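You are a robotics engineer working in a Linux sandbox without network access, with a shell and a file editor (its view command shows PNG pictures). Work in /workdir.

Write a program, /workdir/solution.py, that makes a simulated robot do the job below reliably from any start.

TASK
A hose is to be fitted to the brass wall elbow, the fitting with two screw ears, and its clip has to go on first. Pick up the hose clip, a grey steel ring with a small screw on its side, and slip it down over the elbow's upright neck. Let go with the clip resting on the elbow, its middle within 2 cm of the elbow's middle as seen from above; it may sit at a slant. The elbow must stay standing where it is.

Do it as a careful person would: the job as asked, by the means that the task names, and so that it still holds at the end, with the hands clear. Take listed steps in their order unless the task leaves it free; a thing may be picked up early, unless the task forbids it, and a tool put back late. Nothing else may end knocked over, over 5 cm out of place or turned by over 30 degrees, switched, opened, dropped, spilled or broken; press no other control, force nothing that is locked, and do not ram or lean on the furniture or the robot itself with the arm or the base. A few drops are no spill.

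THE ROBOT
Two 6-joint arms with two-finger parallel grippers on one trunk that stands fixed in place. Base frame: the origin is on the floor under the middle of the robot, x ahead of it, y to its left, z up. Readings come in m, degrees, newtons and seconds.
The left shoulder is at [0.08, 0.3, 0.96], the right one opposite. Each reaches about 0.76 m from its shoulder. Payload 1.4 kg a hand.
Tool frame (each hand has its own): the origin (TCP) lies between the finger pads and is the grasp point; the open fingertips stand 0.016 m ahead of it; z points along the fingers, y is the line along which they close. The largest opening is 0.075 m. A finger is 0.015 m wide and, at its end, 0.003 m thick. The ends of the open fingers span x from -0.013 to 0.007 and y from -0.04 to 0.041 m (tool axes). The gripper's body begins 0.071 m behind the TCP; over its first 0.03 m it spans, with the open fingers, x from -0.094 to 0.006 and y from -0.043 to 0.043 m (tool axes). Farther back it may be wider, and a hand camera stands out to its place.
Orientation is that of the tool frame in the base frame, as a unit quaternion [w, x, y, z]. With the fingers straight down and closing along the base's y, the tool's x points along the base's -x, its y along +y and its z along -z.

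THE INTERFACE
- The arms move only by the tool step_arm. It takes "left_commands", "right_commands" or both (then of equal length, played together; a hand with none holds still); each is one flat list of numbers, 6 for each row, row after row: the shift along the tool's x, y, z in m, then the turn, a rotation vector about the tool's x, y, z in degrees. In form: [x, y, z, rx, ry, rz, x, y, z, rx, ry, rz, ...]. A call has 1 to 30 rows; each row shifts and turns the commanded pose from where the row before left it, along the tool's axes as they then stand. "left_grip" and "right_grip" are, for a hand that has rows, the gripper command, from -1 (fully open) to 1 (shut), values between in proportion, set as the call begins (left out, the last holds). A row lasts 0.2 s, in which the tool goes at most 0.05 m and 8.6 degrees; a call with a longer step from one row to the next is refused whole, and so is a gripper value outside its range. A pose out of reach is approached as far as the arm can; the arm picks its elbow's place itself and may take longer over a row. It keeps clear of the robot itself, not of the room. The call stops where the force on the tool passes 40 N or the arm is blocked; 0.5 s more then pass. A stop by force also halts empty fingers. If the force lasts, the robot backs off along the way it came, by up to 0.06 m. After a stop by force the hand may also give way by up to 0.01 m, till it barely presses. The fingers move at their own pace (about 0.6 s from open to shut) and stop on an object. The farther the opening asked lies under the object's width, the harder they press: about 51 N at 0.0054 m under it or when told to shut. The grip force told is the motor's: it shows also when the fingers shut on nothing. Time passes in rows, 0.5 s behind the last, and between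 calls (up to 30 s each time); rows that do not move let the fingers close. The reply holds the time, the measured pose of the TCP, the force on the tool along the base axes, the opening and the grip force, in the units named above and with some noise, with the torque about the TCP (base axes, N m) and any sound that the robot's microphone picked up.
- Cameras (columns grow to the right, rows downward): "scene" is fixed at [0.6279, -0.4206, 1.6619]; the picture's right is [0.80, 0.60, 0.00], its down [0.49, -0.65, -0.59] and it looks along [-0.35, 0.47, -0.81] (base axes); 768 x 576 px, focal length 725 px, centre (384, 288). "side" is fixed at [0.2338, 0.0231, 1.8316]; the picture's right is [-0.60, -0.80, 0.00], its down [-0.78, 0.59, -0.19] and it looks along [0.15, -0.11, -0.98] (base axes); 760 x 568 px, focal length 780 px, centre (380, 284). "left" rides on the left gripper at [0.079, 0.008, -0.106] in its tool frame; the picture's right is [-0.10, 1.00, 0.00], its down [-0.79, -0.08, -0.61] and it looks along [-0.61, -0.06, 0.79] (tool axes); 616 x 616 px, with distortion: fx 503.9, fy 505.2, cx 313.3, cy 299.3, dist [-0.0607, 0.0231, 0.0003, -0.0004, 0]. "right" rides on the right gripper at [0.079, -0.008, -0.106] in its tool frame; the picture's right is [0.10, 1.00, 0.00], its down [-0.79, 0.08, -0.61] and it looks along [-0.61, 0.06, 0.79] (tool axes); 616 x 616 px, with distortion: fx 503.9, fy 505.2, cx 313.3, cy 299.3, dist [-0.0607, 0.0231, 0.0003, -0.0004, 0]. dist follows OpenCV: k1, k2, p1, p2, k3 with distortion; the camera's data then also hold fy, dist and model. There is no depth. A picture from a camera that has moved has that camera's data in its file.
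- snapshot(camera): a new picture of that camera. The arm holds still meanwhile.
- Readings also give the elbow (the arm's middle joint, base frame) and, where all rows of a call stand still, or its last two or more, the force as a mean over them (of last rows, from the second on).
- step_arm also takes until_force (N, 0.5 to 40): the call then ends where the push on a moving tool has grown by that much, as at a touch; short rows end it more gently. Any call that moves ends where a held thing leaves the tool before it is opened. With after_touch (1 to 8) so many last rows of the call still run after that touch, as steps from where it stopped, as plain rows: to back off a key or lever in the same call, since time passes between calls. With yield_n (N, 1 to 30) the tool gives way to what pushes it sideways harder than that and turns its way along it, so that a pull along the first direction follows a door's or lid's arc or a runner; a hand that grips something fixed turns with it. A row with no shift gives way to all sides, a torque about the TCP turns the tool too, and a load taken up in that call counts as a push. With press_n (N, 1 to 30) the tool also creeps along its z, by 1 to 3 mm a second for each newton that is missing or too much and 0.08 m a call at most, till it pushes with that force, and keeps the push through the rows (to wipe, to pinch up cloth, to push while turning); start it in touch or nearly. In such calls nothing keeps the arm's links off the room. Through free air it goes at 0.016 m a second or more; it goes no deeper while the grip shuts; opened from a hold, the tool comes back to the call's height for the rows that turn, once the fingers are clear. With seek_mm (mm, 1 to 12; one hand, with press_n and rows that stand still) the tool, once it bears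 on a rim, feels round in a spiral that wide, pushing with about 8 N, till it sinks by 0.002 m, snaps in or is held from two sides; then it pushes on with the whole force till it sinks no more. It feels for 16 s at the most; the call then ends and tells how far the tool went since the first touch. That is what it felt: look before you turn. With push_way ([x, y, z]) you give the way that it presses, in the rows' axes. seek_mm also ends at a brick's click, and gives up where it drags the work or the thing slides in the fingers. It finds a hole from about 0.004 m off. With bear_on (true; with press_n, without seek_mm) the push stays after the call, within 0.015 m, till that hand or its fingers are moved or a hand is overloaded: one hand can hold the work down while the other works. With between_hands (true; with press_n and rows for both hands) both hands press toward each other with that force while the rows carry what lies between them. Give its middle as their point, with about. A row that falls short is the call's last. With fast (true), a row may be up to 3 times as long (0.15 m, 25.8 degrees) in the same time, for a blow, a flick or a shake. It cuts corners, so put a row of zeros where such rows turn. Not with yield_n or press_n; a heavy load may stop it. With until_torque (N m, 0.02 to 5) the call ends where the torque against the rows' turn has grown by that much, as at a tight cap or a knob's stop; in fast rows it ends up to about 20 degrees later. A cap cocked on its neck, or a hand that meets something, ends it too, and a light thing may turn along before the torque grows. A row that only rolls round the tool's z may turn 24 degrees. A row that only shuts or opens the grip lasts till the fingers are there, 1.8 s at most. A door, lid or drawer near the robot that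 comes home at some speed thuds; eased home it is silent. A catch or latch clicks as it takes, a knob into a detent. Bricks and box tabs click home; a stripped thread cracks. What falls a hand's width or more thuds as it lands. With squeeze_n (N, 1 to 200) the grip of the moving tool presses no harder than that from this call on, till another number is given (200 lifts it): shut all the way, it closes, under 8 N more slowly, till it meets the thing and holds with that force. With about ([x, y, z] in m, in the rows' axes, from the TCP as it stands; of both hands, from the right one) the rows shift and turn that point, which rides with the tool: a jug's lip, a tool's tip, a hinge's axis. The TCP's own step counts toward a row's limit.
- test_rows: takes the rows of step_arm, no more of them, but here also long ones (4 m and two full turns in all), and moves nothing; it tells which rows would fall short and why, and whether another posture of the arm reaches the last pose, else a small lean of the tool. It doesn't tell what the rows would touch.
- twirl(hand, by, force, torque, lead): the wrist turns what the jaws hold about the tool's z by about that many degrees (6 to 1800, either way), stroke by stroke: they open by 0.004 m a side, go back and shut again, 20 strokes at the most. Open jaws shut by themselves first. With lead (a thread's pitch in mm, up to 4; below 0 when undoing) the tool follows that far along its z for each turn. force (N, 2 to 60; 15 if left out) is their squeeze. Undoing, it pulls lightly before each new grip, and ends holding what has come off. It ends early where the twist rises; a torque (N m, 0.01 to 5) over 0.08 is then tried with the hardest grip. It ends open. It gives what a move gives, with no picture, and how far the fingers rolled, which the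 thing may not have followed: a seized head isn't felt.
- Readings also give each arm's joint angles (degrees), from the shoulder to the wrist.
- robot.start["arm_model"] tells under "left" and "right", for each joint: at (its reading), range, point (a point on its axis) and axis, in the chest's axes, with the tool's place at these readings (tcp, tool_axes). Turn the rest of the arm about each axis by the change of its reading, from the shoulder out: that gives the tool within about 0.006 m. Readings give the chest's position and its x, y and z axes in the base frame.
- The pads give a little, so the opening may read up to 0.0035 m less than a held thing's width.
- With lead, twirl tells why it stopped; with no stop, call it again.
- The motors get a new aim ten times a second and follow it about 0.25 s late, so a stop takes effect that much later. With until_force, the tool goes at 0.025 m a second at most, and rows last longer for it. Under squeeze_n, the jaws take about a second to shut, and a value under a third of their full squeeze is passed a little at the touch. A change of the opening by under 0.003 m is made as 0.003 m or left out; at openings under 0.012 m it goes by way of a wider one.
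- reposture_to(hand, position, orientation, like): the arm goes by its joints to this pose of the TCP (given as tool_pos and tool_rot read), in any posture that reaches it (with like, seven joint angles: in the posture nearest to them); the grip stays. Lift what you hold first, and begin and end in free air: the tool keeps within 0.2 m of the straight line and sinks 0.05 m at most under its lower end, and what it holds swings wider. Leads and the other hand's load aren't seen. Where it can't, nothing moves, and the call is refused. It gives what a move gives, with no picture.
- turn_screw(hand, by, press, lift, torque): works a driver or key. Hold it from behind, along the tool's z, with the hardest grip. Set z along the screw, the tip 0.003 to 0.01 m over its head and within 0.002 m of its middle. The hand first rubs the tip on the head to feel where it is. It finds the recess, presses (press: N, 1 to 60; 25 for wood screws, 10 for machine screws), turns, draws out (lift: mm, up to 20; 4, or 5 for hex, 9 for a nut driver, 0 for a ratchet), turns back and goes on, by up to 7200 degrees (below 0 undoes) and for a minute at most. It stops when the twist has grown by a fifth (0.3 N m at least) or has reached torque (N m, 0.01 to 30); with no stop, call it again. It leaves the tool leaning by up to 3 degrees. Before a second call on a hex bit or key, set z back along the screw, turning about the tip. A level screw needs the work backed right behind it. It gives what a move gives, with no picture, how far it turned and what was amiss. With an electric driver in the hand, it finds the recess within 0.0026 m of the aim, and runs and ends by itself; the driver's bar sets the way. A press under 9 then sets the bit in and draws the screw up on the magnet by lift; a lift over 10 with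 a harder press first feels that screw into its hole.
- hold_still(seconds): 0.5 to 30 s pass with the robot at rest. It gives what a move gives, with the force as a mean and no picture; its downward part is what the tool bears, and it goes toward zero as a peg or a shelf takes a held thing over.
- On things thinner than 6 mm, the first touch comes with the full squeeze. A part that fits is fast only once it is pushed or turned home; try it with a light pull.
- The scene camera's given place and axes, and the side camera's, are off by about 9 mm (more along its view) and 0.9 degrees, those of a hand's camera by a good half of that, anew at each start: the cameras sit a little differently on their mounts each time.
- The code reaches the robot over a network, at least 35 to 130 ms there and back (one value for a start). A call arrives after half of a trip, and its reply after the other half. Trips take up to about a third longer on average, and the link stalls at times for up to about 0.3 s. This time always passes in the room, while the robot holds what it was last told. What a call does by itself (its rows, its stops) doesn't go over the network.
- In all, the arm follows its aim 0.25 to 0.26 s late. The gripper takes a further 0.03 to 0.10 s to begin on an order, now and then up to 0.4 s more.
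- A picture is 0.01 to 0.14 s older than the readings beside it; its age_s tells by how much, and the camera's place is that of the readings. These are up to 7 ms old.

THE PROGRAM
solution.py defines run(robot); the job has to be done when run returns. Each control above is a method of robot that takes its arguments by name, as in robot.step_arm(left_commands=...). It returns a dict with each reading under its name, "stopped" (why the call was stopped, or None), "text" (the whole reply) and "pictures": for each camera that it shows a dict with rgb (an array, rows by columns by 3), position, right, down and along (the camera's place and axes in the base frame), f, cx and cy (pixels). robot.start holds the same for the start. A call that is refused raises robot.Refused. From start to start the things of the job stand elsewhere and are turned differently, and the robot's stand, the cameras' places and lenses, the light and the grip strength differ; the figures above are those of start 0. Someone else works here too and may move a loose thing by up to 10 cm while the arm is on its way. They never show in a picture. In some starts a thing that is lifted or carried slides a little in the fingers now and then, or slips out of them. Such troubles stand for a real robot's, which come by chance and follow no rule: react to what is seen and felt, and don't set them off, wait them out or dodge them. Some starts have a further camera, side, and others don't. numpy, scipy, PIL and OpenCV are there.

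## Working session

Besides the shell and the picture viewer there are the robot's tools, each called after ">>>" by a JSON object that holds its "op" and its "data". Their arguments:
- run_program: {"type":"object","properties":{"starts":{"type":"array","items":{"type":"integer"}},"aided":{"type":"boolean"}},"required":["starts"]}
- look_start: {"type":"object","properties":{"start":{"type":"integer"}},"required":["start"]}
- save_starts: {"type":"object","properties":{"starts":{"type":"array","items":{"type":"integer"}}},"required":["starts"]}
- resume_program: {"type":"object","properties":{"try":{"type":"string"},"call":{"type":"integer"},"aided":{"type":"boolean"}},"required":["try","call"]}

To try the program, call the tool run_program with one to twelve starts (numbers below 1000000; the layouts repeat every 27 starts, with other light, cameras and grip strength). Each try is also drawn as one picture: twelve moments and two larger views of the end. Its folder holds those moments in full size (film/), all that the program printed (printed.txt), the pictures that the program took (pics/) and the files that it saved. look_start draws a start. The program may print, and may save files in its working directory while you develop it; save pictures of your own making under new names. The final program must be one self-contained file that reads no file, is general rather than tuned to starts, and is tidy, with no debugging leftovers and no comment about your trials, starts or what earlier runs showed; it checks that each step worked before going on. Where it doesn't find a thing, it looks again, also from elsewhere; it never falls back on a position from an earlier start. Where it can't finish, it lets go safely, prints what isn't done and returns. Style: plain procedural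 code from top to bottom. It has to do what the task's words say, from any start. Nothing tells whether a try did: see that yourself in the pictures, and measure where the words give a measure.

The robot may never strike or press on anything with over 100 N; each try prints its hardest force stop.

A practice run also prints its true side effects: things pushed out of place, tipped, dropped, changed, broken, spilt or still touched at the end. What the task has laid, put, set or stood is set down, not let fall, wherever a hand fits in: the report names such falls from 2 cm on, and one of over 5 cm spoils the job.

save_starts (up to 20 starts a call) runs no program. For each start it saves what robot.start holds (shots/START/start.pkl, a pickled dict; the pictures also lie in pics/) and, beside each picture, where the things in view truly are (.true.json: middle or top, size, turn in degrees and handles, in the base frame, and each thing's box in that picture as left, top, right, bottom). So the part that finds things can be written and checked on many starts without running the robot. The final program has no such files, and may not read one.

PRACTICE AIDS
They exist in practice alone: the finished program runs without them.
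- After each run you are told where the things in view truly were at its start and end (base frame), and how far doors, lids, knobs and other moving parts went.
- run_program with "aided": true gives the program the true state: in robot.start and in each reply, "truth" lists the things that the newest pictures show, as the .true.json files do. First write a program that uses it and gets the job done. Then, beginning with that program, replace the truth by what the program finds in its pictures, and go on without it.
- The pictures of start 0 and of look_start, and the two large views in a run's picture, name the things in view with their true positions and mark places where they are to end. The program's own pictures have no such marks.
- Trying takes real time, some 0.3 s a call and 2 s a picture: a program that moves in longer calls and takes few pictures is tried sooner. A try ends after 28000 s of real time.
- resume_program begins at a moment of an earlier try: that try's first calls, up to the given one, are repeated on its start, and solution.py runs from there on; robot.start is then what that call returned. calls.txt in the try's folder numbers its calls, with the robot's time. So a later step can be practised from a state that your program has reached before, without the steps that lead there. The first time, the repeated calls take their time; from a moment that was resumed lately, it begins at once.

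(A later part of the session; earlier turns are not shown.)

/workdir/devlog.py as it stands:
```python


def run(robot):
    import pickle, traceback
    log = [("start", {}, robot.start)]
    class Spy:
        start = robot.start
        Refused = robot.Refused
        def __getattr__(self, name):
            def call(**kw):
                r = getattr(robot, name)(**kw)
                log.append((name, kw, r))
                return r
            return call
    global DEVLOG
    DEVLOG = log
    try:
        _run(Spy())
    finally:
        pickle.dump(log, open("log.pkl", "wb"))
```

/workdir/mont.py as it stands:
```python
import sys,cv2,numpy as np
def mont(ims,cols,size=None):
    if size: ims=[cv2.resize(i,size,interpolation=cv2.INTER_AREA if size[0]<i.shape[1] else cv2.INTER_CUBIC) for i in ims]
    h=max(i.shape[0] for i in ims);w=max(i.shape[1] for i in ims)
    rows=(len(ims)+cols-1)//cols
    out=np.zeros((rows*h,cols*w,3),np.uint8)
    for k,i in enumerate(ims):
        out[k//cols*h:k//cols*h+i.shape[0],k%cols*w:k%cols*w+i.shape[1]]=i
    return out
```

```bash
cd /workdir && ls && cat build.sh && wc -l src/* && cat src/a_head.py
```

```text
arm.py
build.sh
cal.py
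cal2.py
common.py
data.py
devlog.py
dv.py
exp.py
exp2.py
kin.py
mont.py
pics
plot.py
runs
shots
sol.py
solution.py
src
start0
summ.py
t1.py
t10.py
t11.py
t2.py
t3.py
t4.py
t5.py
t6.py
t7.py
t8.py
t9.py
v
vis.py
#!/bin/bash
# sol.py = clean program; solution.py = dev (with spy) unless "final"
cd /workdir; cat src/*.py > sol.py
if [ "$1" = final ]; then cp sol.py solution.py; else sed 's/^def run(robot)/def _run(robot)/' sol.py > solution.py; cat devlog.py >> solution.py; fi
  129 src/a_head.py
  266 src/b_vision.py
  140 src/c_arm.py
  274 src/d_job.py
  809 total
"""Slips the hose clip over the upright neck of the brass wall elbow.

Both parts are found by fitting their outlines to the pictures. The hand camera guides the grasp and the
fitting step by step, since the arm's own readings are less exact than the play between ring and neck.
Lengths are in metres and angles in degrees, unless a rotation vector is meant.
"""
import cv2
import numpy as np
from scipy.spatial.transform import Rotation

UP = np.array([0.0, 0.0, 1.0])
COUNTER = 0.90
WORK_AREA = np.array([[0.30, -0.52], [0.80, 0.52]])

# The clip's frame lies in the middle of its upper rim, with x toward the screw.
RING_OUTER, RING_INNER, BAND, RIM_HEIGHT = 0.021, 0.020, 0.0086, 0.0097
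# The elbow's frame lies in the middle of its top face, with x along the side outlet.
COLLAR, ELBOW_HEIGHT, OUTLET_HEIGHT = 0.0162, 0.0335, 0.021

# The lowest corner of the fingers, in the tool frame.
TIP = np.array([0.006, 0.0, 0.016])
FULL_OPENING, LOOSE_OPENING, SQUEEZE = 0.075, 0.064, 25
JOINTS = [0, 1, 3, 4, 5, 6]

# Heights over the counter: of the fingertips for a look and for the grasp, and of the carried ring's lower edge.
LOOK_HEIGHT, GRASP_HEIGHT, CARRY_HEIGHT = 0.11, 0.0015, 0.062
# How far the hand may lean outward: more lean gives more reach, but brings the camera down to the counter.
LEANS = range(22, 53, 3)
# A place on the counter that both arms reach with ease.
BETWEEN_ARMS = np.array([0.50, 0.0, COUNTER])
ATTEMPTS = 10

# What a picture shows on the inner side of an edge.
EITHER, LIGHTER, DARKER, BRASS = 0, 1, -1, 2


# ---------------------------------------------------------------- geometry

def turn(vector):
    return Rotation.from_rotvec(vector).as_matrix()


def turn_between(start, end):
    return Rotation.from_matrix(end @ start.T).as_rotvec()


def yawed(angle):
    return turn(np.radians(angle) * UP)


def levelling(normal):
    """The shortest rotation vector that sets a normal upright."""
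    return np.cross(normal, UP) / np.sinc(np.arccos(np.clip(normal[2], -0.99, 1)) / np.pi)


def slant(thing):
    return np.degrees(np.linalg.norm(levelling(thing["axes"][:, 2])))


def level(angle):
    return np.array([np.cos(np.radians(angle)), np.sin(np.radians(angle)), 0.0])


def bearing(vector):
    return np.degrees(np.arctan2(vector[1], vector[0]))


def wrapped(angle):
    return (angle + 180) % 360 - 180


def apart(one, other):
    """Distance as seen from above."""
    return np.linalg.norm((one - other)[..., :2], axis=-1)


def at_height(point, height):
    return np.array([point[0], point[1], COUNTER + height])


def placed(thing, points):
    return thing["centre"] + points @ thing["axes"].T


def relative(thing, frame):
    return {"centre": (thing["centre"] - frame["centre"]) @ frame["axes"], "axes": frame["axes"].T @ thing["axes"]}


def carried(thing, frame):
    return {"centre": placed(frame, thing["centre"]), "axes": frame["axes"] @ thing["axes"]}


def circle(radius, z, x=0.0, y=0.0):
    angle = np.radians(np.arange(0, 360, 7.5))
    return np.column_stack([x + radius * np.cos(angle), y + radius * np.sin(angle), np.full(len(angle), z)])


def box(xs, ys, zs):
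    return np.array([[x, y, z] for x in xs for y in ys for z in zs])


# ---------------------------------------------------------------- shapes, as convex parts

RING = np.vstack([circle(RING_OUTER, 0), circle(RING_OUTER, -BAND)])
HOUSING = np.vstack([box((0.021, 0.028), (-0.0068, 0.0068), (-0.0002, -0.0092)),
                     box((0.0222, 0.0268), (-0.008, 0.008), (-0.0002, -0.0092)),
                     box((0.0222, 0.0268), (-0.0068, 0.0068), (0.001, -0.0104))])
HOUSING_TOP = box((0.0219, 0.0271), (-0.0074, 0.0074), (0.0008,))
SCREW_HEAD = np.vstack([circle(0.004, y, 0.0248, -0.0043)[::8, [0, 2, 1]] for y in (0.008, 0.0146)])
ELBOW_PARTS = [
    np.vstack([circle(COLLAR, 0), circle(0.0157, -0.0075)]),
    np.vstack([circle(0.0121, -0.003), circle(0.0121, -0.0195), circle(0.0109, -0.031)]),
    np.vstack([circle(0.0105, x, -0.023)[:, ::-1] for x in (0, 0.0254)]),
    np.vstack([circle(radius, z, 0, y) for z in (-0.0303, -ELBOW_HEIGHT)
               for radius, y in ((0.0069, 0.0201), (0.0069, -0.0201), (0.0103, 0))]),
]
BORE = circle(0.0102, -0.0003)
EAR_HOLES = [circle(0.0034, -0.0303, 0, y) for y in (0.0201, -0.0201)]
FINGER = np.vstack([box((0.006, -0.004), (0.0003, 0.0026), (0.016,)), box((0.007, -0.015), (0, 0.0072), (-0.009,))])
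UNDERSIDE = np.array([0.0, 0.0, -BAND])
# The parts of the half-open hand that come lowest, in the tool frame: fingers and camera.
LOW_PARTS = np.vstack([box((0.006, -0.004), (-0.035, 0.035), (0.016,)), box((0.007, -0.015), (-0.04, 0.04), (-0.009,)),
                       box((0.007,), (-0.046, 0.046), (-0.03, -0.05)), box((0.065, 0.093), (-0.02, 0, 0.02), (-0.096, -0.12))])


def finger(side, opening):
    return (FINGER + [0, opening / 2, 0]) * [1, side, 1]
```

```bash
cd /workdir && cat src/b_vision.py
```

```text
# ---------------------------------------------------------------- pictures

def view_of(picture):
    """A picture's camera, with its brightness and its brass colour after a white balance."""
    rgb = picture["rgb"].astype(np.float32)
    lighter = rgb[rgb.mean(2) >= np.percentile(rgb.mean(2), 55)]
    rgb = cv2.GaussianBlur(rgb * (128 / np.maximum(np.median(lighter, axis=0), 1)), (0, 0), 0.6)
    axes = Rotation.from_matrix([picture["right"], picture["down"], picture["along"]]).as_matrix()
    return {"eye": np.array(picture["position"]), "axes": axes, "centre": np.array([picture["cx"], picture["cy"]]) - 0.5,
            "focal": np.array([picture["f"], picture.get("fy", picture["f"])]), "dist": np.array(picture.get("dist", [0.0] * 5)),
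            "grey": rgb.mean(2), "brass": rgb @ np.float32([-0.6, 2.0, -1.4]), "warm": (rgb[..., 0] - rgb[..., 2]) / (rgb.mean(2) + 10),
            "hidden": np.zeros(rgb.shape[:2], np.uint8), "doubt": (0.002, 0.01)}


def project(view, points):
    seen = (points - view["eye"]) @ view["axes"].T
    depth = np.maximum(seen[..., 2], 1e-3)
    x, y = np.clip(seen[..., 0] / depth, -2, 2), np.clip(seen[..., 1] / depth, -2, 2)
    k1, k2, p1, p2, k3 = view["dist"]
    rr = x * x + y * y
    radial = 1 + rr * (k1 + rr * (k2 + rr * k3))
    bent = [x * radial + 2 * p1 * x * y + p2 * (rr + 2 * x * x), y * radial + 2 * p2 * x * y + p1 * (rr + 2 * y * y)]
    return np.stack(bent, -1) * view["focal"] + view["centre"]


def ray(view, pixel):
    flat = cv2.undistortPoints(np.reshape((pixel - view["centre"]) / view["focal"], (1, 1, 2)), np.eye(3), view["dist"])
    return np.append(flat, 1) @ view["axes"]


def sample(image, pixels):
    return cv2.remap(image, pixels.astype(np.float32), None, cv2.INTER_CUBIC, borderMode=cv2.BORDER_REPLICATE)


def visible(view, pixels):
    inside = ((pixels > 2) & (pixels < np.array(view["grey"].shape[::-1]) - 3)).all(-1)
    index = np.where(inside[..., None], pixels, 0).astype(int)
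    return inside & (view["hidden"][index[..., 1], index[..., 0]] == 0)


def silhouette(view, parts):
    mask = np.zeros_like(view["hidden"])
    for part in parts:
        cv2.fillConvexPoly(mask, cv2.convexHull(np.int32(project(view, part) * 16)), 1, shift=4)
    return mask


# ---------------------------------------------------------------- fitting outlines

def outline(see, points):
    return points[cv2.convexHull(see(points).astype(np.float32), clockwise=True, returnPoints=False)[:, 0]]


def inward_of(sides):
    return sides[:, ::-1] * [1, -1] / (np.linalg.norm(sides, axis=1)[:, None] + 1e-9)


def within(see, loop, edges, margin):
    """Which edge points lie more than `margin` pixels inside a convex loop."""
    corners = see(loop)
    inward = inward_of(np.roll(corners, -1, 0) - corners)
    return (see(edges[:, :3]) @ inward.T - (corners * inward).sum(1)).min(1) > margin


def trace(see, loop, kind):
    """Evenly spaced rows along a loop: the point, its inward direction in the picture, and the kind of edge."""
    loop = np.vstack([loop, loop[:1]])
    run = np.r_[0, np.cumsum(np.linalg.norm(np.diff(loop, axis=0), axis=1))]
    at = np.arange(0.0006, run[-1], 0.0012)
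    sides = np.diff(see(loop), axis=0)[np.searchsorted(run, at) - 1]
    return np.column_stack([np.interp(at, run, column) for column in loop.T] + [inward_of(sides), np.full(len(at), kind)])


def clear_of(see, edges, loops):
    for loop in loops:
        edges = edges[~within(see, loop, edges, -1)]
    return edges


def ring_edges(see):
    mouth = circle(RING_INNER, 0)
    wall, floor = trace(see, outline(see, RING), EITHER), trace(see, circle(RING_INNER, -BAND), EITHER)
    return np.vstack([trace(see, circle(RING_OUTER, 0), LIGHTER), trace(see, mouth, DARKER),
                      wall[wall[:, 2] < -0.001], floor[within(see, mouth, floor, 1)]])


def screw_edges(see):
    ring, housing, head = (outline(see, part) for part in (RING, HOUSING, SCREW_HEAD))
    return np.vstack([trace(see, outline(see, HOUSING_TOP), LIGHTER), clear_of(see, trace(see, housing, LIGHTER), [ring, head]),
                      clear_of(see, trace(see, head, LIGHTER), [ring, housing])])


def clip_edges(see):
    return np.vstack([clear_of(see, ring_edges(see), [outline(see, HOUSING), outline(see, SCREW_HEAD)]), screw_edges(see)])


def elbow_edges(see):
    loops = [outline(see, part) for part in ELBOW_PARTS]
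    face = trace(see, circle(COLLAR, 0), LIGHTER)
    return np.vstack([trace(see, BORE, DARKER), face[within(see, loops[0], face, 2)]]
                     + [clear_of(see, trace(see, hole, DARKER), loops[:-1]) for hole in EAR_HOLES]
                     + [clear_of(see, trace(see, loop, BRASS), loops[:k] + loops[k + 1:]) for k, loop in enumerate(loops)])


def edge_candidates(view, pixels, edges, reach):
    """Offsets across each expected edge at which the picture has an edge of that kind, and their strength (0 to 1)."""
    steps = np.arange(-reach - 0.5, reach + 0.51, 0.5)
    inward, kind = edges[:, None, 3:5], edges[:, 5:6]
    line, along = pixels[:, None] + steps[:, None] * inward, inward[..., ::-1] * [1, -1]
    profile = sum(np.where(kind == BRASS, sample(view["brass"], line + k * along), sample(view["grey"], line + k * along))
                  for k in (-1, 0, 1)) / 3
    slope = profile[:, 2:] - profile[:, :-2]
    slope = np.where(kind == EITHER, np.abs(slope), np.maximum(slope * np.sign(kind), 0))
    before, here, after = slope[:, :-2], slope[:, 1:-1], slope[:, 2:]
    peak = (here > before) & (here >= after)
    offsets = steps[2:-2] + peak * 0.25 * (after - before) / np.maximum(2 * here - before - after, 1e-6)
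    return offsets, peak * here ** 2 / (here ** 2 + 36)


def fit(view, shape, guess, reach=0.001, doubt=None):
    """Moves a guessed pose till the shape's edges lie on the picture's; the score tells how many of them do.

    `reach` is about how far off the guess may look, `doubt` how far its height and its tilt (radians) may be off.
    """
    height, tilt = doubt or view["doubt"]
    prior = 1 / np.array([0.02, 0.02, height, tilt, tilt, 0.3]) ** 2
    centre, axes = guess["centre"], guess["axes"]
    widest = max(1.4, reach * view["focal"][0] / np.linalg.norm(centre - view["eye"]))
    for width in [*np.geomspace(widest, 0.7, int(3 * np.log(widest / 0.7)) + 2), 0.7]:
        edges = shape(lambda points: project(view, centre + points @ axes.T))
        spokes = edges[:, :3] @ axes.T
        pixels = project(view, centre + spokes)
        shown = visible(view, pixels)
        if shown.mean() < 0.3:
            return dict(guess, score=0.0)
        edges, spokes, pixels = edges[shown], spokes[shown], pixels[shown]
        offsets, strength = edge_candidates(view, pixels, edges, np.ceil(2.5 * width))
        motions = list(np.eye(3)) + [np.cross(axis, spokes) for axis in np.eye(3)]
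        jacobian = np.column_stack([((project(view, centre + spokes + 1e-5 * motion) - pixels) * edges[:, 3:5]).sum(1) / 1e-5
                                    for motion in motions])
        drift = np.r_[centre - guess["centre"], turn_between(guess["axes"], axes)]
        change = np.zeros(6)
        for _ in range(5):
            votes = strength * np.exp(-0.5 * ((offsets - (jacobian @ change)[:, None]) / width) ** 2)
            weight = votes.sum(1) / (votes.sum(1) + 0.3) / width ** 2
            target = (votes * offsets).sum(1) / (votes.sum(1) + 1e-9)
            change = np.linalg.solve(jacobian.T * weight @ jacobian + np.diag(prior), jacobian.T @ (weight * target) - prior * drift)
        centre, axes = centre + change[:3], turn(change[3:]) @ axes
    return {"centre": centre, "axes": axes, "score": votes.max(1).mean() * min(1, shown.mean() / 0.6)}


def best_of(fits, least):
    """The best fit if it is good enough, else None."""
    return max((found for found in fits if found["score"] >= least), key=lambda found: found["score"], default=None)


# ---------------------------------------------------------------- finding the parts

def ring_places(view, count):
    """Places with edges all round a circle of about the clip's size, in a top view of the counter."""
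    xs, ys = (np.arange(low, high, 0.001) for low, high in WORK_AREA.T)
    grid = np.stack(np.broadcast_arrays(xs, ys[:, None], COUNTER + RIM_HEIGHT), -1)
    pixels = project(view, grid)
    top = sample(cv2.GaussianBlur(view["grey"], (0, 0), 0.7), pixels)
    slope = cv2.Sobel(top, -1, 1, 0) + 1j * cv2.Sobel(top, -1, 0, 1)
    coloured = sample(cv2.blur(view["warm"], (5, 5)), pixels) > 0.3
    usable = visible(view, pixels) & ~coloured & (apart(grid, view["eye"]) < 3 * (view["eye"][2] - COUNTER))
    lines = usable * slope ** 2 / (np.abs(slope) ** 2 + 30 ** 2)
    spokes = np.arange(-29, 30) + 1j * np.arange(-29, 30)[:, None]
    spread = 1.5 * view["doubt"][0] / (view["eye"][2] - COUNTER)
    places = []
    for scale in 1 + np.array([0, -0.09, 0.09, -0.18, 0.18]):
        if abs(scale - 1) <= spread + 0.03:
            ring = np.exp(-0.5 * ((np.abs(spokes) - 1000 * RING_OUTER * scale + 0.5) / 1.6) ** 2 + 2j * np.angle(spokes)) / scale
            response = cv2.filter2D(lines.real, -1, ring.real) + cv2.filter2D(lines.imag, -1, ring.imag)
            peaks = usable & (response > 0) & (response == cv2.dilate(response, np.ones((7, 7))))
            places += list(view["eye"] + (grid[peaks][np.argsort(-response[peaks])[:count]] - view["eye"]) / scale)
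    return places


def with_screw(view, ring):
    """Turns a ring's frame about its axis till the screw fits too."""
    def support(axes):
        edges = screw_edges(lambda points: project(view, ring["centre"] + points @ axes.T))
        pixels = project(view, ring["centre"] + edges[:, :3] @ axes.T)
        offsets, strength = edge_candidates(view, pixels, edges, 4)
        return (visible(view, pixels) * (strength ** 2 * np.exp(-0.5 * (offsets / 1.8) ** 2)).max(1)).sum() / (len(edges) + 10)
    turns = [ring["axes"] @ yawed(angle) for angle in range(0, 360, 3)]
    return fit(view, clip_edges, dict(ring, axes=max(turns, key=support)), 0)


def is_grey(view, ring):
    return np.median(sample(view["warm"], project(view, placed(ring, RING))[None])) < 0.12


def spot_clip(view):
    rings = [fit(view, ring_edges, {"centre": place, "axes": np.eye(3)}, 0.002) for place in ring_places(view, 6)]
    ring = best_of([ring for ring in rings if is_grey(view, ring)], 0.3)
    return ring and best_of([with_screw(view, ring)], 0.4)


def brass_mask(view):
    brass = (view["brass"] > 0.25 * view["grey"] + 5) & (view["warm"] > 0.2)
    return cv2.morphologyEx(np.uint8(brass), cv2.MORPH_CLOSE, np.ones((3, 3)))


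def spot_elbow(view):
    _, _, stats, middles = cv2.connectedComponentsWithStats(brass_mask(view))
    fits = []
    for area, middle in zip(stats[1:, cv2.CC_STAT_AREA], middles[1:]):
        way = ray(view, middle)
        depth = (COUNTER + ELBOW_HEIGHT / 2 - view["eye"][2]) / min(way[2], -1e-3)
        place = at_height(view["eye"] + depth * way, ELBOW_HEIGHT)
        size = area * (depth / view["focal"][0]) ** 2
        if 0.0003 < size < 0.003 and (WORK_AREA[0] < place[:2]).all() and (place[:2] < WORK_AREA[1]).all():
            fits += [fit(view, elbow_edges, {"centre": place, "axes": yawed(angle)}, 0.004) for angle in range(0, 360, 20)]
    return best_of(fits, 0.42)


def follow_clip(view, clip):
    """The clip on the counter, near where it last was or anywhere else in the picture."""
    return best_of([fit(view, clip_edges, clip, reach) for reach in (0.001, 0.003)], 0.5) or spot_clip(view)


def follow_held(view, clip):
    """The clip in the fingers, where it last was or slid and tipped a little from there."""
    view = dict(view, hidden=cv2.erode(brass_mask(view), np.ones((7, 7))), doubt=(0.02, 0.3))
    fits = [fit(view, clip_edges, clip, reach) for reach in (0.001, 0.003)]
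    if not best_of(fits, 0.5):
        across, ahead = view["axes"][0], np.cross(view["axes"][0], UP)
        fits += [fit(view, clip_edges, {"centre": clip["centre"] + shift, "axes": turn(np.radians(angle) * across) @ clip["axes"]}, 0.003)
                 for shift in 0.006 * np.array([0 * UP, UP, -UP, ahead, -ahead]) for angle in (0, -15, 15, -30, 30)]
    return best_of(fits, 0.35)


def clip_on_neck(view, elbow):
    """The clip if it lies round the elbow's neck, level or at a slant, else None."""
    view = dict(view, hidden=cv2.erode(brass_mask(view), np.ones((7, 7))), doubt=(0.01, 0.3))
    poses = [(0.012, 0.0), (0.03, 0.0), (0.024, 0.25), (0.02, 0.5)]
    guesses = [{"centre": at_height(elbow["centre"], height), "axes": turn(tilt * level(angle))}
               for height, tilt in poses for angle in range(0, 360, 30 if tilt else 360)]
    rings = [fit(view, ring_edges, guess, 0.003) for guess in guesses]
    return best_of([ring for ring in rings if apart(placed(ring, UNDERSIDE / 2), elbow["centre"]) < 0.012
                    and placed(ring, UNDERSIDE)[2] < elbow["centre"][2] - 0.005], 0.35)


def camera_shift(view, hand):
    """How far the hand camera truly sits from its given place (tool axes), told by the open fingertips."""
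    light = np.clip(view["grey"], 45, 95)
    rows, sums = [], []
    for side in (-1, 1):
        tip = placed(hand, TIP + [0, side * (FULL_OPENING / 2 + 0.0015), 0])
        pixel = project(view, tip)
        x, y = np.int32(pixel)
        pattern = silhouette(view, [placed(hand, finger(side, FULL_OPENING))])[y - 12:y + 36, x - 24:x + 24]
        match = cv2.matchTemplate(light[y - 72:y + 96, x - 84:x + 84], 1 - np.float32(pattern), cv2.TM_CCOEFF_NORMED)
        _, quality, _, where = cv2.minMaxLoc(match)
        if quality < 0.75:
            return None
        way = ray(view, pixel + where - 60)
        across = np.eye(3) - np.outer(way, way) / (way @ way)
        rows.append(across)
        sums.append(across @ (tip - view["eye"]))
    return hand["axes"].T @ np.linalg.lstsq(np.vstack(rows), np.concatenate(sums), rcond=None)[0]
```

```bash
cd /workdir && cat src/c_arm.py && cat src/d_job.py
```

```text
# ---------------------------------------------------------------- the arms

def new_arm(robot, hand):
    """An arm's joint model and readings. `tilt`, `rise` and `shifts` hold the errors that its camera shows in them."""
    model = robot.start["arm_model"][hand]
    chest, axes = np.array(robot.start["chest position"]), np.array(robot.start["chest axes"]).T
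    return {"hand": hand, "reading": robot.start, "parked": False, "tilt": np.eye(3), "rise": 0.0, "shifts": [],
            "rest": np.array(model["at"])[JOINTS], "range": np.array(model["range"])[JOINTS],
            "pivots": chest + np.array(model["point"])[JOINTS] @ axes.T, "spindles": np.array(model["axis"])[JOINTS] @ axes.T,
            "tcp": chest + axes @ model["tcp"], "tool": Rotation.from_matrix(axes @ np.array(model["tool_axes"]).T).as_matrix()}


def opening_of(arm):
    return arm["reading"][arm["hand"] + "_grip_width"]


def hand_of(arm):
    """The tool frame as read, corrected in tilt and height."""
    w, x, y, z = arm["reading"][arm["hand"] + "_tool_rot"]
    return {"centre": arm["reading"][arm["hand"] + "_tool_pos"] + arm["rise"] * UP,
            "axes": arm["tilt"] @ Rotation.from_quat([x, y, z, w]).as_matrix()}


def tip_height(arm):
    return placed(hand_of(arm), TIP)[2] - COUNTER


def outward(arm, point):
    return bearing(point - arm["pivots"][0])


def hand_axes(heading, lean):
    """Fingers down and leaning toward a heading, closing across it, with the camera behind them."""
    cos, sin = np.cos(np.radians(lean)), np.sin(np.radians(lean))
    x, z = -cos * level(heading) - sin * UP, sin * level(heading) - cos * UP
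    return np.column_stack([x, np.cross(z, x), z])


def hand_over(point, heading, lean, height):
    """The fingertips at a height over a point, drawn back enough for the camera to keep that point in sight."""
    axes, back = hand_axes(heading, lean), max(0, height - 0.025) * np.tan(np.radians(lean + 15))
    return {"centre": at_height(point, height) - back * level(heading) - axes @ TIP, "axes": axes}


def forward(arm, joints):
    axes, shift, pivots, spindles = np.eye(3), np.zeros(3), [], []
    turns = turn(arm["spindles"] * np.radians(joints - arm["rest"])[:, None])
    for pivot, spindle, own in zip(arm["pivots"], arm["spindles"], turns):
        pivots.append(axes @ pivot + shift)
        spindles.append(axes @ spindle)
        shift, axes = shift + axes @ (pivot - own @ pivot), axes @ own
    tcp = axes @ arm["tcp"] + shift
    return tcp, axes @ arm["tool"], np.vstack([np.cross(spindles, tcp - pivots).T, np.transpose(spindles)])


def reaches(arm, hand, bend=30):
    """Whether the arm gets to a pose with its joints clear of their stops and its middle joint still bent that much."""
    low, high = arm["range"].T + [[4], [-4]]
    low[2] = bend
    joints, weight = arm["rest"], np.repeat([1, 0.2], 3)
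    for _ in range(20):
        tcp, axes, jacobian = forward(arm, joints)
        error = weight * np.r_[hand["centre"] - arm["rise"] * UP - tcp, turn_between(arm["tilt"] @ axes, hand["axes"])]
        if np.linalg.norm(error) < 2e-4:
            return True
        jacobian = weight[:, None] * jacobian
        step = np.degrees(np.linalg.solve(jacobian.T @ jacobian + 1e-5 * np.eye(6), jacobian.T @ error))
        joints = np.clip(joints + step * min(1, 20 / np.abs(step).max()), low, high)
    return False


def move(robot, arm, goal, point=TIP, pace=0.025):
    """Commands the step from the measured pose to the goal, so repeated calls work off sag and friction.

    A slight turn is left out; `point` (tool frame) then still goes where the goal has it. False if the call was stopped.
    """
    hand = hand_of(arm)
    spin = hand["axes"].T @ turn_between(hand["axes"], goal["axes"])
    if np.degrees(np.linalg.norm(spin)) < 1.5:
        spin = np.zeros(3)
    shift = placed(goal, point) - hand["axes"] @ turn(spin) @ point - hand["centre"]
    count = int(min(29, max(np.linalg.norm(shift) / pace, np.degrees(np.linalg.norm(spin)) / 5))) + 1
    axes = arm["tilt"].T @ hand["axes"]
    rows = [np.r_[shift @ axes @ turn(spin * k / count), np.degrees(spin)] / count for k in range(count)]
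    arm["reading"] = robot.step_arm(**{arm["hand"] + "_commands": np.ravel(rows).tolist()})
    arm["parked"] = False
    return not arm["reading"]["stopped"]


def set_opening(robot, arm, opening):
    arm["reading"] = robot.step_arm(**{arm["hand"] + "_commands": [0.0] * 18, arm["hand"] + "_grip": 1 - 2 * opening / FULL_OPENING},
                                    squeeze_n=SQUEEZE)


def rise_to(robot, arm, height, inward=0.5):
    """Lifts the fingertips to a height, drawing them in as they rise since the reach is shorter up there."""
    for _ in range(3):
        hand, missing = hand_of(arm), height - tip_height(arm)
        if missing > 0.005:
            shift = missing * (UP - inward * level(outward(arm, hand["centre"])))
            move(robot, arm, dict(hand, centre=hand["centre"] + shift), pace=0.012)


def park(robot, arm):
    """Takes the hand out of the other arm's way and out of the cameras' sight of the counter."""
    if not arm["parked"]:
        rise_to(robot, arm, 0.09, inward=0.3)
        heading = 12 * np.sign(arm["pivots"][0][1])
        move(robot, arm, {"centre": at_height(arm["pivots"][0] + 0.18 * level(heading), 0.13), "axes": hand_axes(heading, 0)}, pace=0.035)
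        arm["parked"] = True


def make_room(robot, arms, arm):
    for other in arms:
        if other is not arm:
            park(robot, other)


def look(robot, arm):
    """A view from the hand camera, in the frame of hand_of."""
    view = view_of(robot.snapshot(camera=arm["hand"])["pictures"][arm["hand"]])
    hand = hand_of(arm)
    eye = hand["centre"] + arm["tilt"] @ (view["eye"] + arm["rise"] * UP - hand["centre"])
    view.update(eye=eye, axes=view["axes"] @ arm["tilt"].T, doubt=(0.015, 0.1))
    shift = camera_shift(view, hand) if opening_of(arm) > FULL_OPENING - 0.001 else None
    if shift is not None:
        arm["shifts"].append(shift)
    if arm["shifts"]:
        view["eye"] = eye + hand["axes"] @ np.median(arm["shifts"], axis=0)
    return view


def align(arm, thing, height):
    """Corrects the arm's readings so that a thing seen on the counter stands level and at its height; returns it so."""
    in_hand = relative(thing, hand_of(arm))
    arm["tilt"] = turn(levelling(turn(levelling(thing["axes"][:, 2])) @ arm["tilt"][:, 2])).T
    arm["rise"] += COUNTER + height - carried(in_hand, hand_of(arm))["centre"][2]
    return carried(in_hand, hand_of(arm))


# ---------------------------------------------------------------- searching

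def look_at(robot, arms, point, height=LOOK_HEIGHT):
    """Brings the nearest hand's camera over a point of the counter. Returns the arm and its view, or None twice."""
    for arm in sorted(arms, key=lambda arm: apart(arm["pivots"][0], point) + 0.08 * arm["parked"]):
        for lean in LEANS:
            goal = hand_over(point, outward(arm, point), lean, height)
            if reaches(arm, goal):
                make_room(robot, arms, arm)
                rise_to(robot, arm, CARRY_HEIGHT)
                move(robot, arm, goal)
                return arm, look(robot, arm)
    return None, None


def fixed_views(robot):
    for camera in ("side", "scene"):
        if camera in robot.start["pictures"]:
            yield view_of(robot.snapshot(camera=camera)["pictures"][camera])


def views_of_counter(robot, arms):
    """Views from ever more places: the fixed cameras, the same with the arms out of the way, then the hands."""
    yield from fixed_views(robot)
    for arm in arms:
        park(robot, arm)
    yield from fixed_views(robot)
    for x, y in ((0.6, -0.08), (0.58, -0.3), (0.45, -0.3), (0.45, -0.08), (0.45, 0.12), (0.45, 0.32), (0.58, 0.32), (0.6, 0.12)):
        arm, view = look_at(robot, arms, np.array([x, y, COUNTER]), 0.18)
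        if arm:
            yield view


def search(robot, arms, spot, height):
    """Finds a thing on the counter and confirms it from close by. None if it shows nowhere."""
    for view in views_of_counter(robot, arms):
        hint = spot(view)
        arm, view = look_at(robot, arms, hint["centre"]) if hint else (None, None)
        thing = arm and spot(view)
        if thing:
            return align(arm, thing, height)
    return None


# ---------------------------------------------------------------- picking the clip up

def grasp_pose(clip, grasp, height):
    """The hand on its way to a grasp across the ring; `turn` is its heading, counted from the screw's."""
    heading = bearing(clip["axes"][:, 0]) + grasp["turn"]
    middle = placed(clip, np.array([0.0035 * (abs(grasp["turn"]) == 90), 0, 0]))
    return hand_over(middle - 0.0015 * level(heading), heading, grasp["lean"], height)


def clearance(hand, elbow):
    points = placed(hand, LOW_PARTS)
    return np.maximum(apart(points, elbow["centre"]) - 0.027, points[:, 2] - elbow["centre"][2]).min()


def plan_grasp(arms, clip, elbow):
    """The most upright grasp within reach that misses the elbow, best by an arm that can also fit the clip.

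    The screw lies ahead of the fingers, behind them or flat against one, since at other angles it would twist the ring out.
    """
    options = []
    for arm in arms:
        for lean in LEANS:
            fitting = hand_over(elbow["centre"], outward(arm, elbow["centre"]), lean, 0)
            fits_too = reaches(arm, dict(fitting, centre=fitting["centre"] + 0.048 * UP))
            for angle in (*range(-28, 43, 5), *range(162, 213, 5), -90, 90):
                grasp = {"arm": arm, "lean": lean, "turn": angle}
                aside = abs(wrapped(bearing(clip["axes"][:, 0]) + angle - outward(arm, clip["centre"])))
                room = min(clearance(grasp_pose(clip, grasp, height), elbow) for height in (0, 0.025, 0.04)) if aside < 75 else 0
                if room > 0.002:
                    options.append((lean + 0.25 * aside + 6 * (abs(angle) == 90) + 1500 * max(0, 0.02 - room)
                                    + 8 * arm["parked"] + 40 * (not fits_too), grasp))
    for _, grasp in sorted(options, key=lambda option: option[0]):
        if reaches(grasp["arm"], grasp_pose(clip, grasp, 0.025)):
            return grasp
    return None


def next_height(height, floor):
    return max(floor, min(floor + 0.55 * (height - floor), height - 0.003))


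def come_down_on_clip(robot, clip, grasp):
    """Lowers the open fingers round the clip, looking after each step. Returns whether they got there, and the clip as last seen."""
    arm, height = grasp["arm"], 0.08
    for _ in range(20):
        if not move(robot, arm, grasp_pose(clip, grasp, height), pace=0.025 if height > 0.05 else 0.006):
            return False, clip
        seen = follow_clip(look(robot, arm), clip)
        if not seen:
            return False, None
        moved = apart(seen["centre"], clip["centre"]) > 0.025 or seen["axes"][:, 0] @ clip["axes"][:, 0] < 0.95
        clip = align(arm, seen, RIM_HEIGHT)
        if moved or not reaches(arm, grasp_pose(clip, grasp, 0.01), bend=22):
            return False, clip
        off = apart(placed(hand_of(arm), TIP), placed(grasp_pose(clip, grasp, tip_height(arm)), TIP))
        print(f"  fingertips {1000 * tip_height(arm):.1f} mm over the counter, {1000 * off:.1f} mm off the way")
        if tip_height(arm) < GRASP_HEIGHT + 0.0017 and off < 0.003:
            return True, clip
        if tip_height(arm) < 0.05 and opening_of(arm) > LOOSE_OPENING + 0.004:
            set_opening(robot, arm, LOOSE_OPENING)
        height = next_height(tip_height(arm), GRASP_HEIGHT if off < 0.004 else min(0.018, tip_height(arm)))
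    return False, clip


def held_clip(arm, view, held):
    """The clip's pose in the tool frame if the opening and the picture both show it between the fingers, else None."""
    if not 0.036 < opening_of(arm) < 0.052:
        return None
    clip = follow_held(view, carried(held, hand_of(arm)))
    return clip and relative(clip, hand_of(arm))


def let_go(robot, arm):
    if opening_of(arm) < LOOSE_OPENING - 0.004:
        set_opening(robot, arm, LOOSE_OPENING)
    rise_to(robot, arm, CARRY_HEIGHT)
    set_opening(robot, arm, FULL_OPENING)


def pick_up(robot, arms, clip, elbow):
    """Grasps and lifts the clip. Returns the arm and the clip's pose in its hand, or None and the clip as last seen."""
    grasp = plan_grasp(arms, clip, elbow)
    if not grasp:
        print("No hand can get round the clip where it lies.")
        return None, None
    arm = grasp["arm"]
    print(f"Reaching for the clip at {np.round(clip['centre'][:2], 3)} with the {arm['hand']} hand.", grasp["lean"], grasp["turn"])
    make_room(robot, arms, arm)
    rise_to(robot, arm, CARRY_HEIGHT)
    arrived, clip = come_down_on_clip(robot, clip, grasp)
    if not arrived:
        print("The way down to the clip was broken off." if clip else "The clip is no longer where it was.")
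        let_go(robot, arm)
        return None, clip
    held = relative(clip, hand_of(arm))
    set_opening(robot, arm, 0)
    arm["reading"] = robot.hold_still(seconds=0.8)
    held = held_clip(arm, look(robot, arm), held)
    if held:
        rise_to(robot, arm, CARRY_HEIGHT)
        held = held_clip(arm, look(robot, arm), held)
    if not held:
        print("The clip is not in the fingers.")
        let_go(robot, arm)
        return None, None
    return arm, held


# ---------------------------------------------------------------- fitting the clip

def carry_pose(arm, held, point, height):
    """The hand with the ring's lower edge at a height over a point: level, or tipped slightly if the reach needs that."""
    heading = outward(arm, point)
    lean = np.degrees(np.arctan2(-held["axes"][0, 2], -held["axes"][2, 2]))
    axes = hand_axes(heading, lean)
    axes = turn(levelling(axes @ held["axes"][:, 2])) @ axes
    place = at_height(point, height) - 0.5 * max(0, height - 0.048) * level(heading)
    for tipped in (0, 3, 6, 9, 12):
        tipped_axes = turn(np.radians(tipped) * level(heading - 90)) @ axes
        hand = {"centre": place - tipped_axes @ placed(held, UNDERSIDE), "axes": tipped_axes}
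        if 5 < lean + tipped < 62 and reaches(arm, hand, bend=24):
            return hand
    return None


def put_down(robot, arm, held, elbow):
    """Sets the clip down clear of the elbow, if possible where both arms reach it."""
    here = placed(hand_of(arm), held["centre"])
    spots = [BETWEEN_ARMS + [0, y, 0] for y in (0, 0.06, -0.06, 0.12, -0.12)]
    spots += [here + way * level(outward(arm, here) + angle) for way in (0, 0.1) for angle in (90, -90, 180)]
    rise_to(robot, arm, CARRY_HEIGHT)
    for spot in spots:
        poses = [carry_pose(arm, held, spot, height) for height in (CARRY_HEIGHT, 0.03, 0.015, 0.007, 0.002, 0.002)]
        if all(poses) and apart(spot, elbow["centre"]) > 0.09 and clearance(poses[-1], elbow) > 0.015:
            for pose in poses:
                move(robot, arm, pose, placed(held, UNDERSIDE), pace=0.015)
            break
    let_go(robot, arm)


def lower_over_neck(robot, arm, held, elbow):
    """Steers the ring over the neck and down to the outlet, looking after each step.

    Returns whether it got there, the clip's pose in the hand (None if it is lost) and the elbow as last seen.
    """
    height, confirmed = CARRY_HEIGHT, False
    for _ in range(30):
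        goal = carry_pose(arm, held, elbow["centre"], height)
        if not goal or not move(robot, arm, goal, placed(held, UNDERSIDE), pace=0.02 if height > 0.055 else 0.004):
            break
        view = look(robot, arm)
        held = held_clip(arm, view, held)
        if not held:
            break
        clip = carried(held, hand_of(arm))
        covered = silhouette(view, [placed(clip, part) for part in (RING, HOUSING, SCREW_HEAD)])
        view["hidden"] = cv2.dilate(covered, np.ones((9, 9)))
        if confirmed:
            seen = best_of([fit(view, elbow_edges, elbow, reach, (0.005, 0.02)) for reach in (0.001, 0.003)], 0.4)
        else:
            seen = spot_elbow(view)
        if seen:
            elbow, confirmed = align(arm, seen, ELBOW_HEIGHT), True
        elif not confirmed:
            height += 0.015
            if height > 0.1:
                break
            continue
        underside = placed(carried(held, hand_of(arm)), UNDERSIDE)
        height, off = underside[2] - COUNTER, apart(underside, elbow["centre"])
        print(f"  ring {1000 * height:.1f} mm over the counter, {1000 * off:.1f} mm off the neck", np.round(1000 * (underside - elbow["centre"]), 1), seen and round(seen["score"], 2), round(slant(carried(held, hand_of(arm))), 1))
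        if height < OUTLET_HEIGHT + 0.004 and off < 0.01:
            return True, held, elbow
        if height < ELBOW_HEIGHT + 0.002 and off > 0.008:
            height = 0.05
        elif off < 0.002 or height < ELBOW_HEIGHT - 0.001:
            height = max(next_height(height, OUTLET_HEIGHT + 0.001), height - 0.005, min(height - 0.005, 0.04))
        else:
            height = next_height(height, min(max(height, ELBOW_HEIGHT + 0.003), ELBOW_HEIGHT + 0.006))
    return False, held, elbow


def is_fitted(robot, arms, elbow):
    """Looks from two heights whether the clip lies round the neck of the standing elbow."""
    for height in (0.07, LOOK_HEIGHT):
        arm, view = look_at(robot, arms, elbow["centre"], height)
        seen = arm and (best_of([fit(view, elbow_edges, elbow, 0.004)], 0.42) or spot_elbow(view))
        clip = seen and clip_on_neck(view, seen)
        if clip:
            print(f"The clip rests round the neck, {1000 * apart(placed(clip, UNDERSIDE / 2), seen['centre']):.0f} mm off its middle.", clip["score"], slant(clip))
            return True
    return False


def fit_clip(robot, arms):
    """Does the job, starting over after each setback. Returns None when it is done, else what is left undone."""
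    elbow = clip = None
    for _ in range(ATTEMPTS):
        elbow = elbow or search(robot, arms, spot_elbow, ELBOW_HEIGHT)
        if not elbow:
            return "the elbow was not found, so the clip is not on it"
        clip = clip or search(robot, arms, spot_clip, RIM_HEIGHT)
        if not clip:
            return None if is_fitted(robot, arms, elbow) else "the clip was not found, and is not seen on the elbow"
        arm, clip = pick_up(robot, arms, clip, elbow)
        if not arm:
            continue
        lowered, held, elbow = lower_over_neck(robot, arm, clip, elbow)
        clip = None
        if held and not lowered:
            print("The clip cannot be fitted from this grasp; setting it down.")
            put_down(robot, arm, held, elbow)
            elbow = None
            continue
        if not held:
            print("The clip has left the fingers.")
        let_go(robot, arm)
        if is_fitted(robot, arms, elbow):
            return None
    return "the clip could not be put on the elbow"


def run(robot):
    arms = [new_arm(robot, hand) for hand in ("left", "right")]
    for arm in arms:
        park(robot, arm)
    undone = fit_clip(robot, arms)
    for arm in arms:
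        park(robot, arm)
    print(f"Not done: {undone}." if undone else "Done.")
```

```bash
cd /workdir && cat dv.py && cat devlog.py && cat t11.py && cat data.py
```

```text
from sol import *
from data import *
from mont import mont
def truth(things):
    T={t['name']:t for t in things or []};out={}
    if 'hose clip' in T:
        c=T['hose clip'];out['clip']=np.array(c['centre'])+0.0035*level(c['yaw']+90)+[0,0,.0043];out['screw']=c['yaw']-90;out['tilt']=c['tilt']
    if 'round brass wall elbow' in T:
        e=T['round brass wall elbow'];out['elbow']=np.array(e['centre'])+0.0046*level(e['yaw']+90);out['elbow'][2]=.9335;out['outlet']=e['yaw']-90
    return out
def crop(pic,view,things,r=110,k=3,txt='',c=None,flip=True):
    im=pic['rgb'][:,:,::-1].copy()
    if c is None: c=np.round(project(view,things[0][1]['centre']-[0,0,.008]))
    c=np.clip(c,0,np.array(im.shape[1::-1])-1)
    im=cv2.resize(cv2.getRectSubPix(im,(2*r+1,2*r+1),tuple(map(float,c))),None,fx=k,fy=k,interpolation=cv2.INTER_CUBIC)
    for (sh,t),col in zip(things,[(0,255,0),(255,0,255),(0,200,255),(255,255,0)]):
        if 'centre' not in t: continue
        see=lambda p:project(view,placed(t,p))
        for p in see(sh(see)[:,:3]):
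            q=((p-c+r+.5)*k-.5)*16;cv2.circle(im,(int(q[0]),int(q[1])),9,col,-1,cv2.LINE_AA,4)
    if flip: im=im[::-1,::-1].copy()
    cv2.putText(im,txt,(5,18),0,.5,(0,255,255),1,cv2.LINE_AA)
    return im


def run(robot):
    import pickle, traceback
    log = [("start", {}, robot.start)]
    class Spy:
        start = robot.start
        Refused = robot.Refused
        def __getattr__(self, name):
            def call(**kw):
                r = getattr(robot, name)(**kw)
                log.append((name, kw, r))
                return r
            return call
    global DEVLOG
    DEVLOG = log
    try:
        _run(Spy())
    finally:
        pickle.dump(log, open("log.pkl", "wb"))
from dv import *
import json,time,types
for n in range(0,40):
    S=pickle.load(open(f'shots/{n}/start.pkl','rb'));rb=types.SimpleNamespace(start=S);line=f'{n:2d}'
    arms=[new_arm(rb,h) for h in('left','right')]
    for cam in('scene','side'):
        d=json.load(open(glob.glob(f'shots/{n}/pics/*{cam}.true.json')[0]));T=truth(d if isinstance(d,list) else d['things'])
        v=view_of(S['pictures'][cam]);c=spot_clip(v)
        line+=' | '+(f"{c['score']:.2f} {apart(c['centre'],T['clip'])*1e3:3.0f}mm {wrapped(bearing(c['axes'][:,0])-T['screw']):4.0f}" if c and 'clip' in T else str(c and c['score']))
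    t=time.time();g=plan_grasp(arms,{'centre':T['clip'],'axes':yawed(T['screw'])},{'centre':T['elbow'],'axes':np.eye(3)})
    a=arms[0];print(line,g and (g['arm']['hand'],g['lean'],g['turn'],round(wrapped(T['screw']+g['turn']-outward(g['arm'],T['clip'])))),round(time.time()-t,1),reaches(a,{"centre": at_height(a["pivots"][0] + 0.18 * level(12), 0.13), "axes": hand_axes(12, 0)}))
import pickle,glob,numpy as np
def shots(pattern,cams=('left','right')):
    for d in sorted(glob.glob(pattern)):
        try: L=pickle.load(open(d+'/log.pkl','rb'))
        except Exception: continue
        last=None;nt={}
        for name,kw,r in L:
            if name=='note': nt=kw
            elif name=='snapshot':
                if kw['camera'] in cams: yield dict(run=d.split('/')[-1],tag=nt.get('tag'),note=nt,cam=kw['camera'],pic=r['pictures'][kw['camera']],truth=r.get('truth'),reply=last,start=L[0][2])
            elif r is not None and 'left_tool_pos' in r: last=r
```

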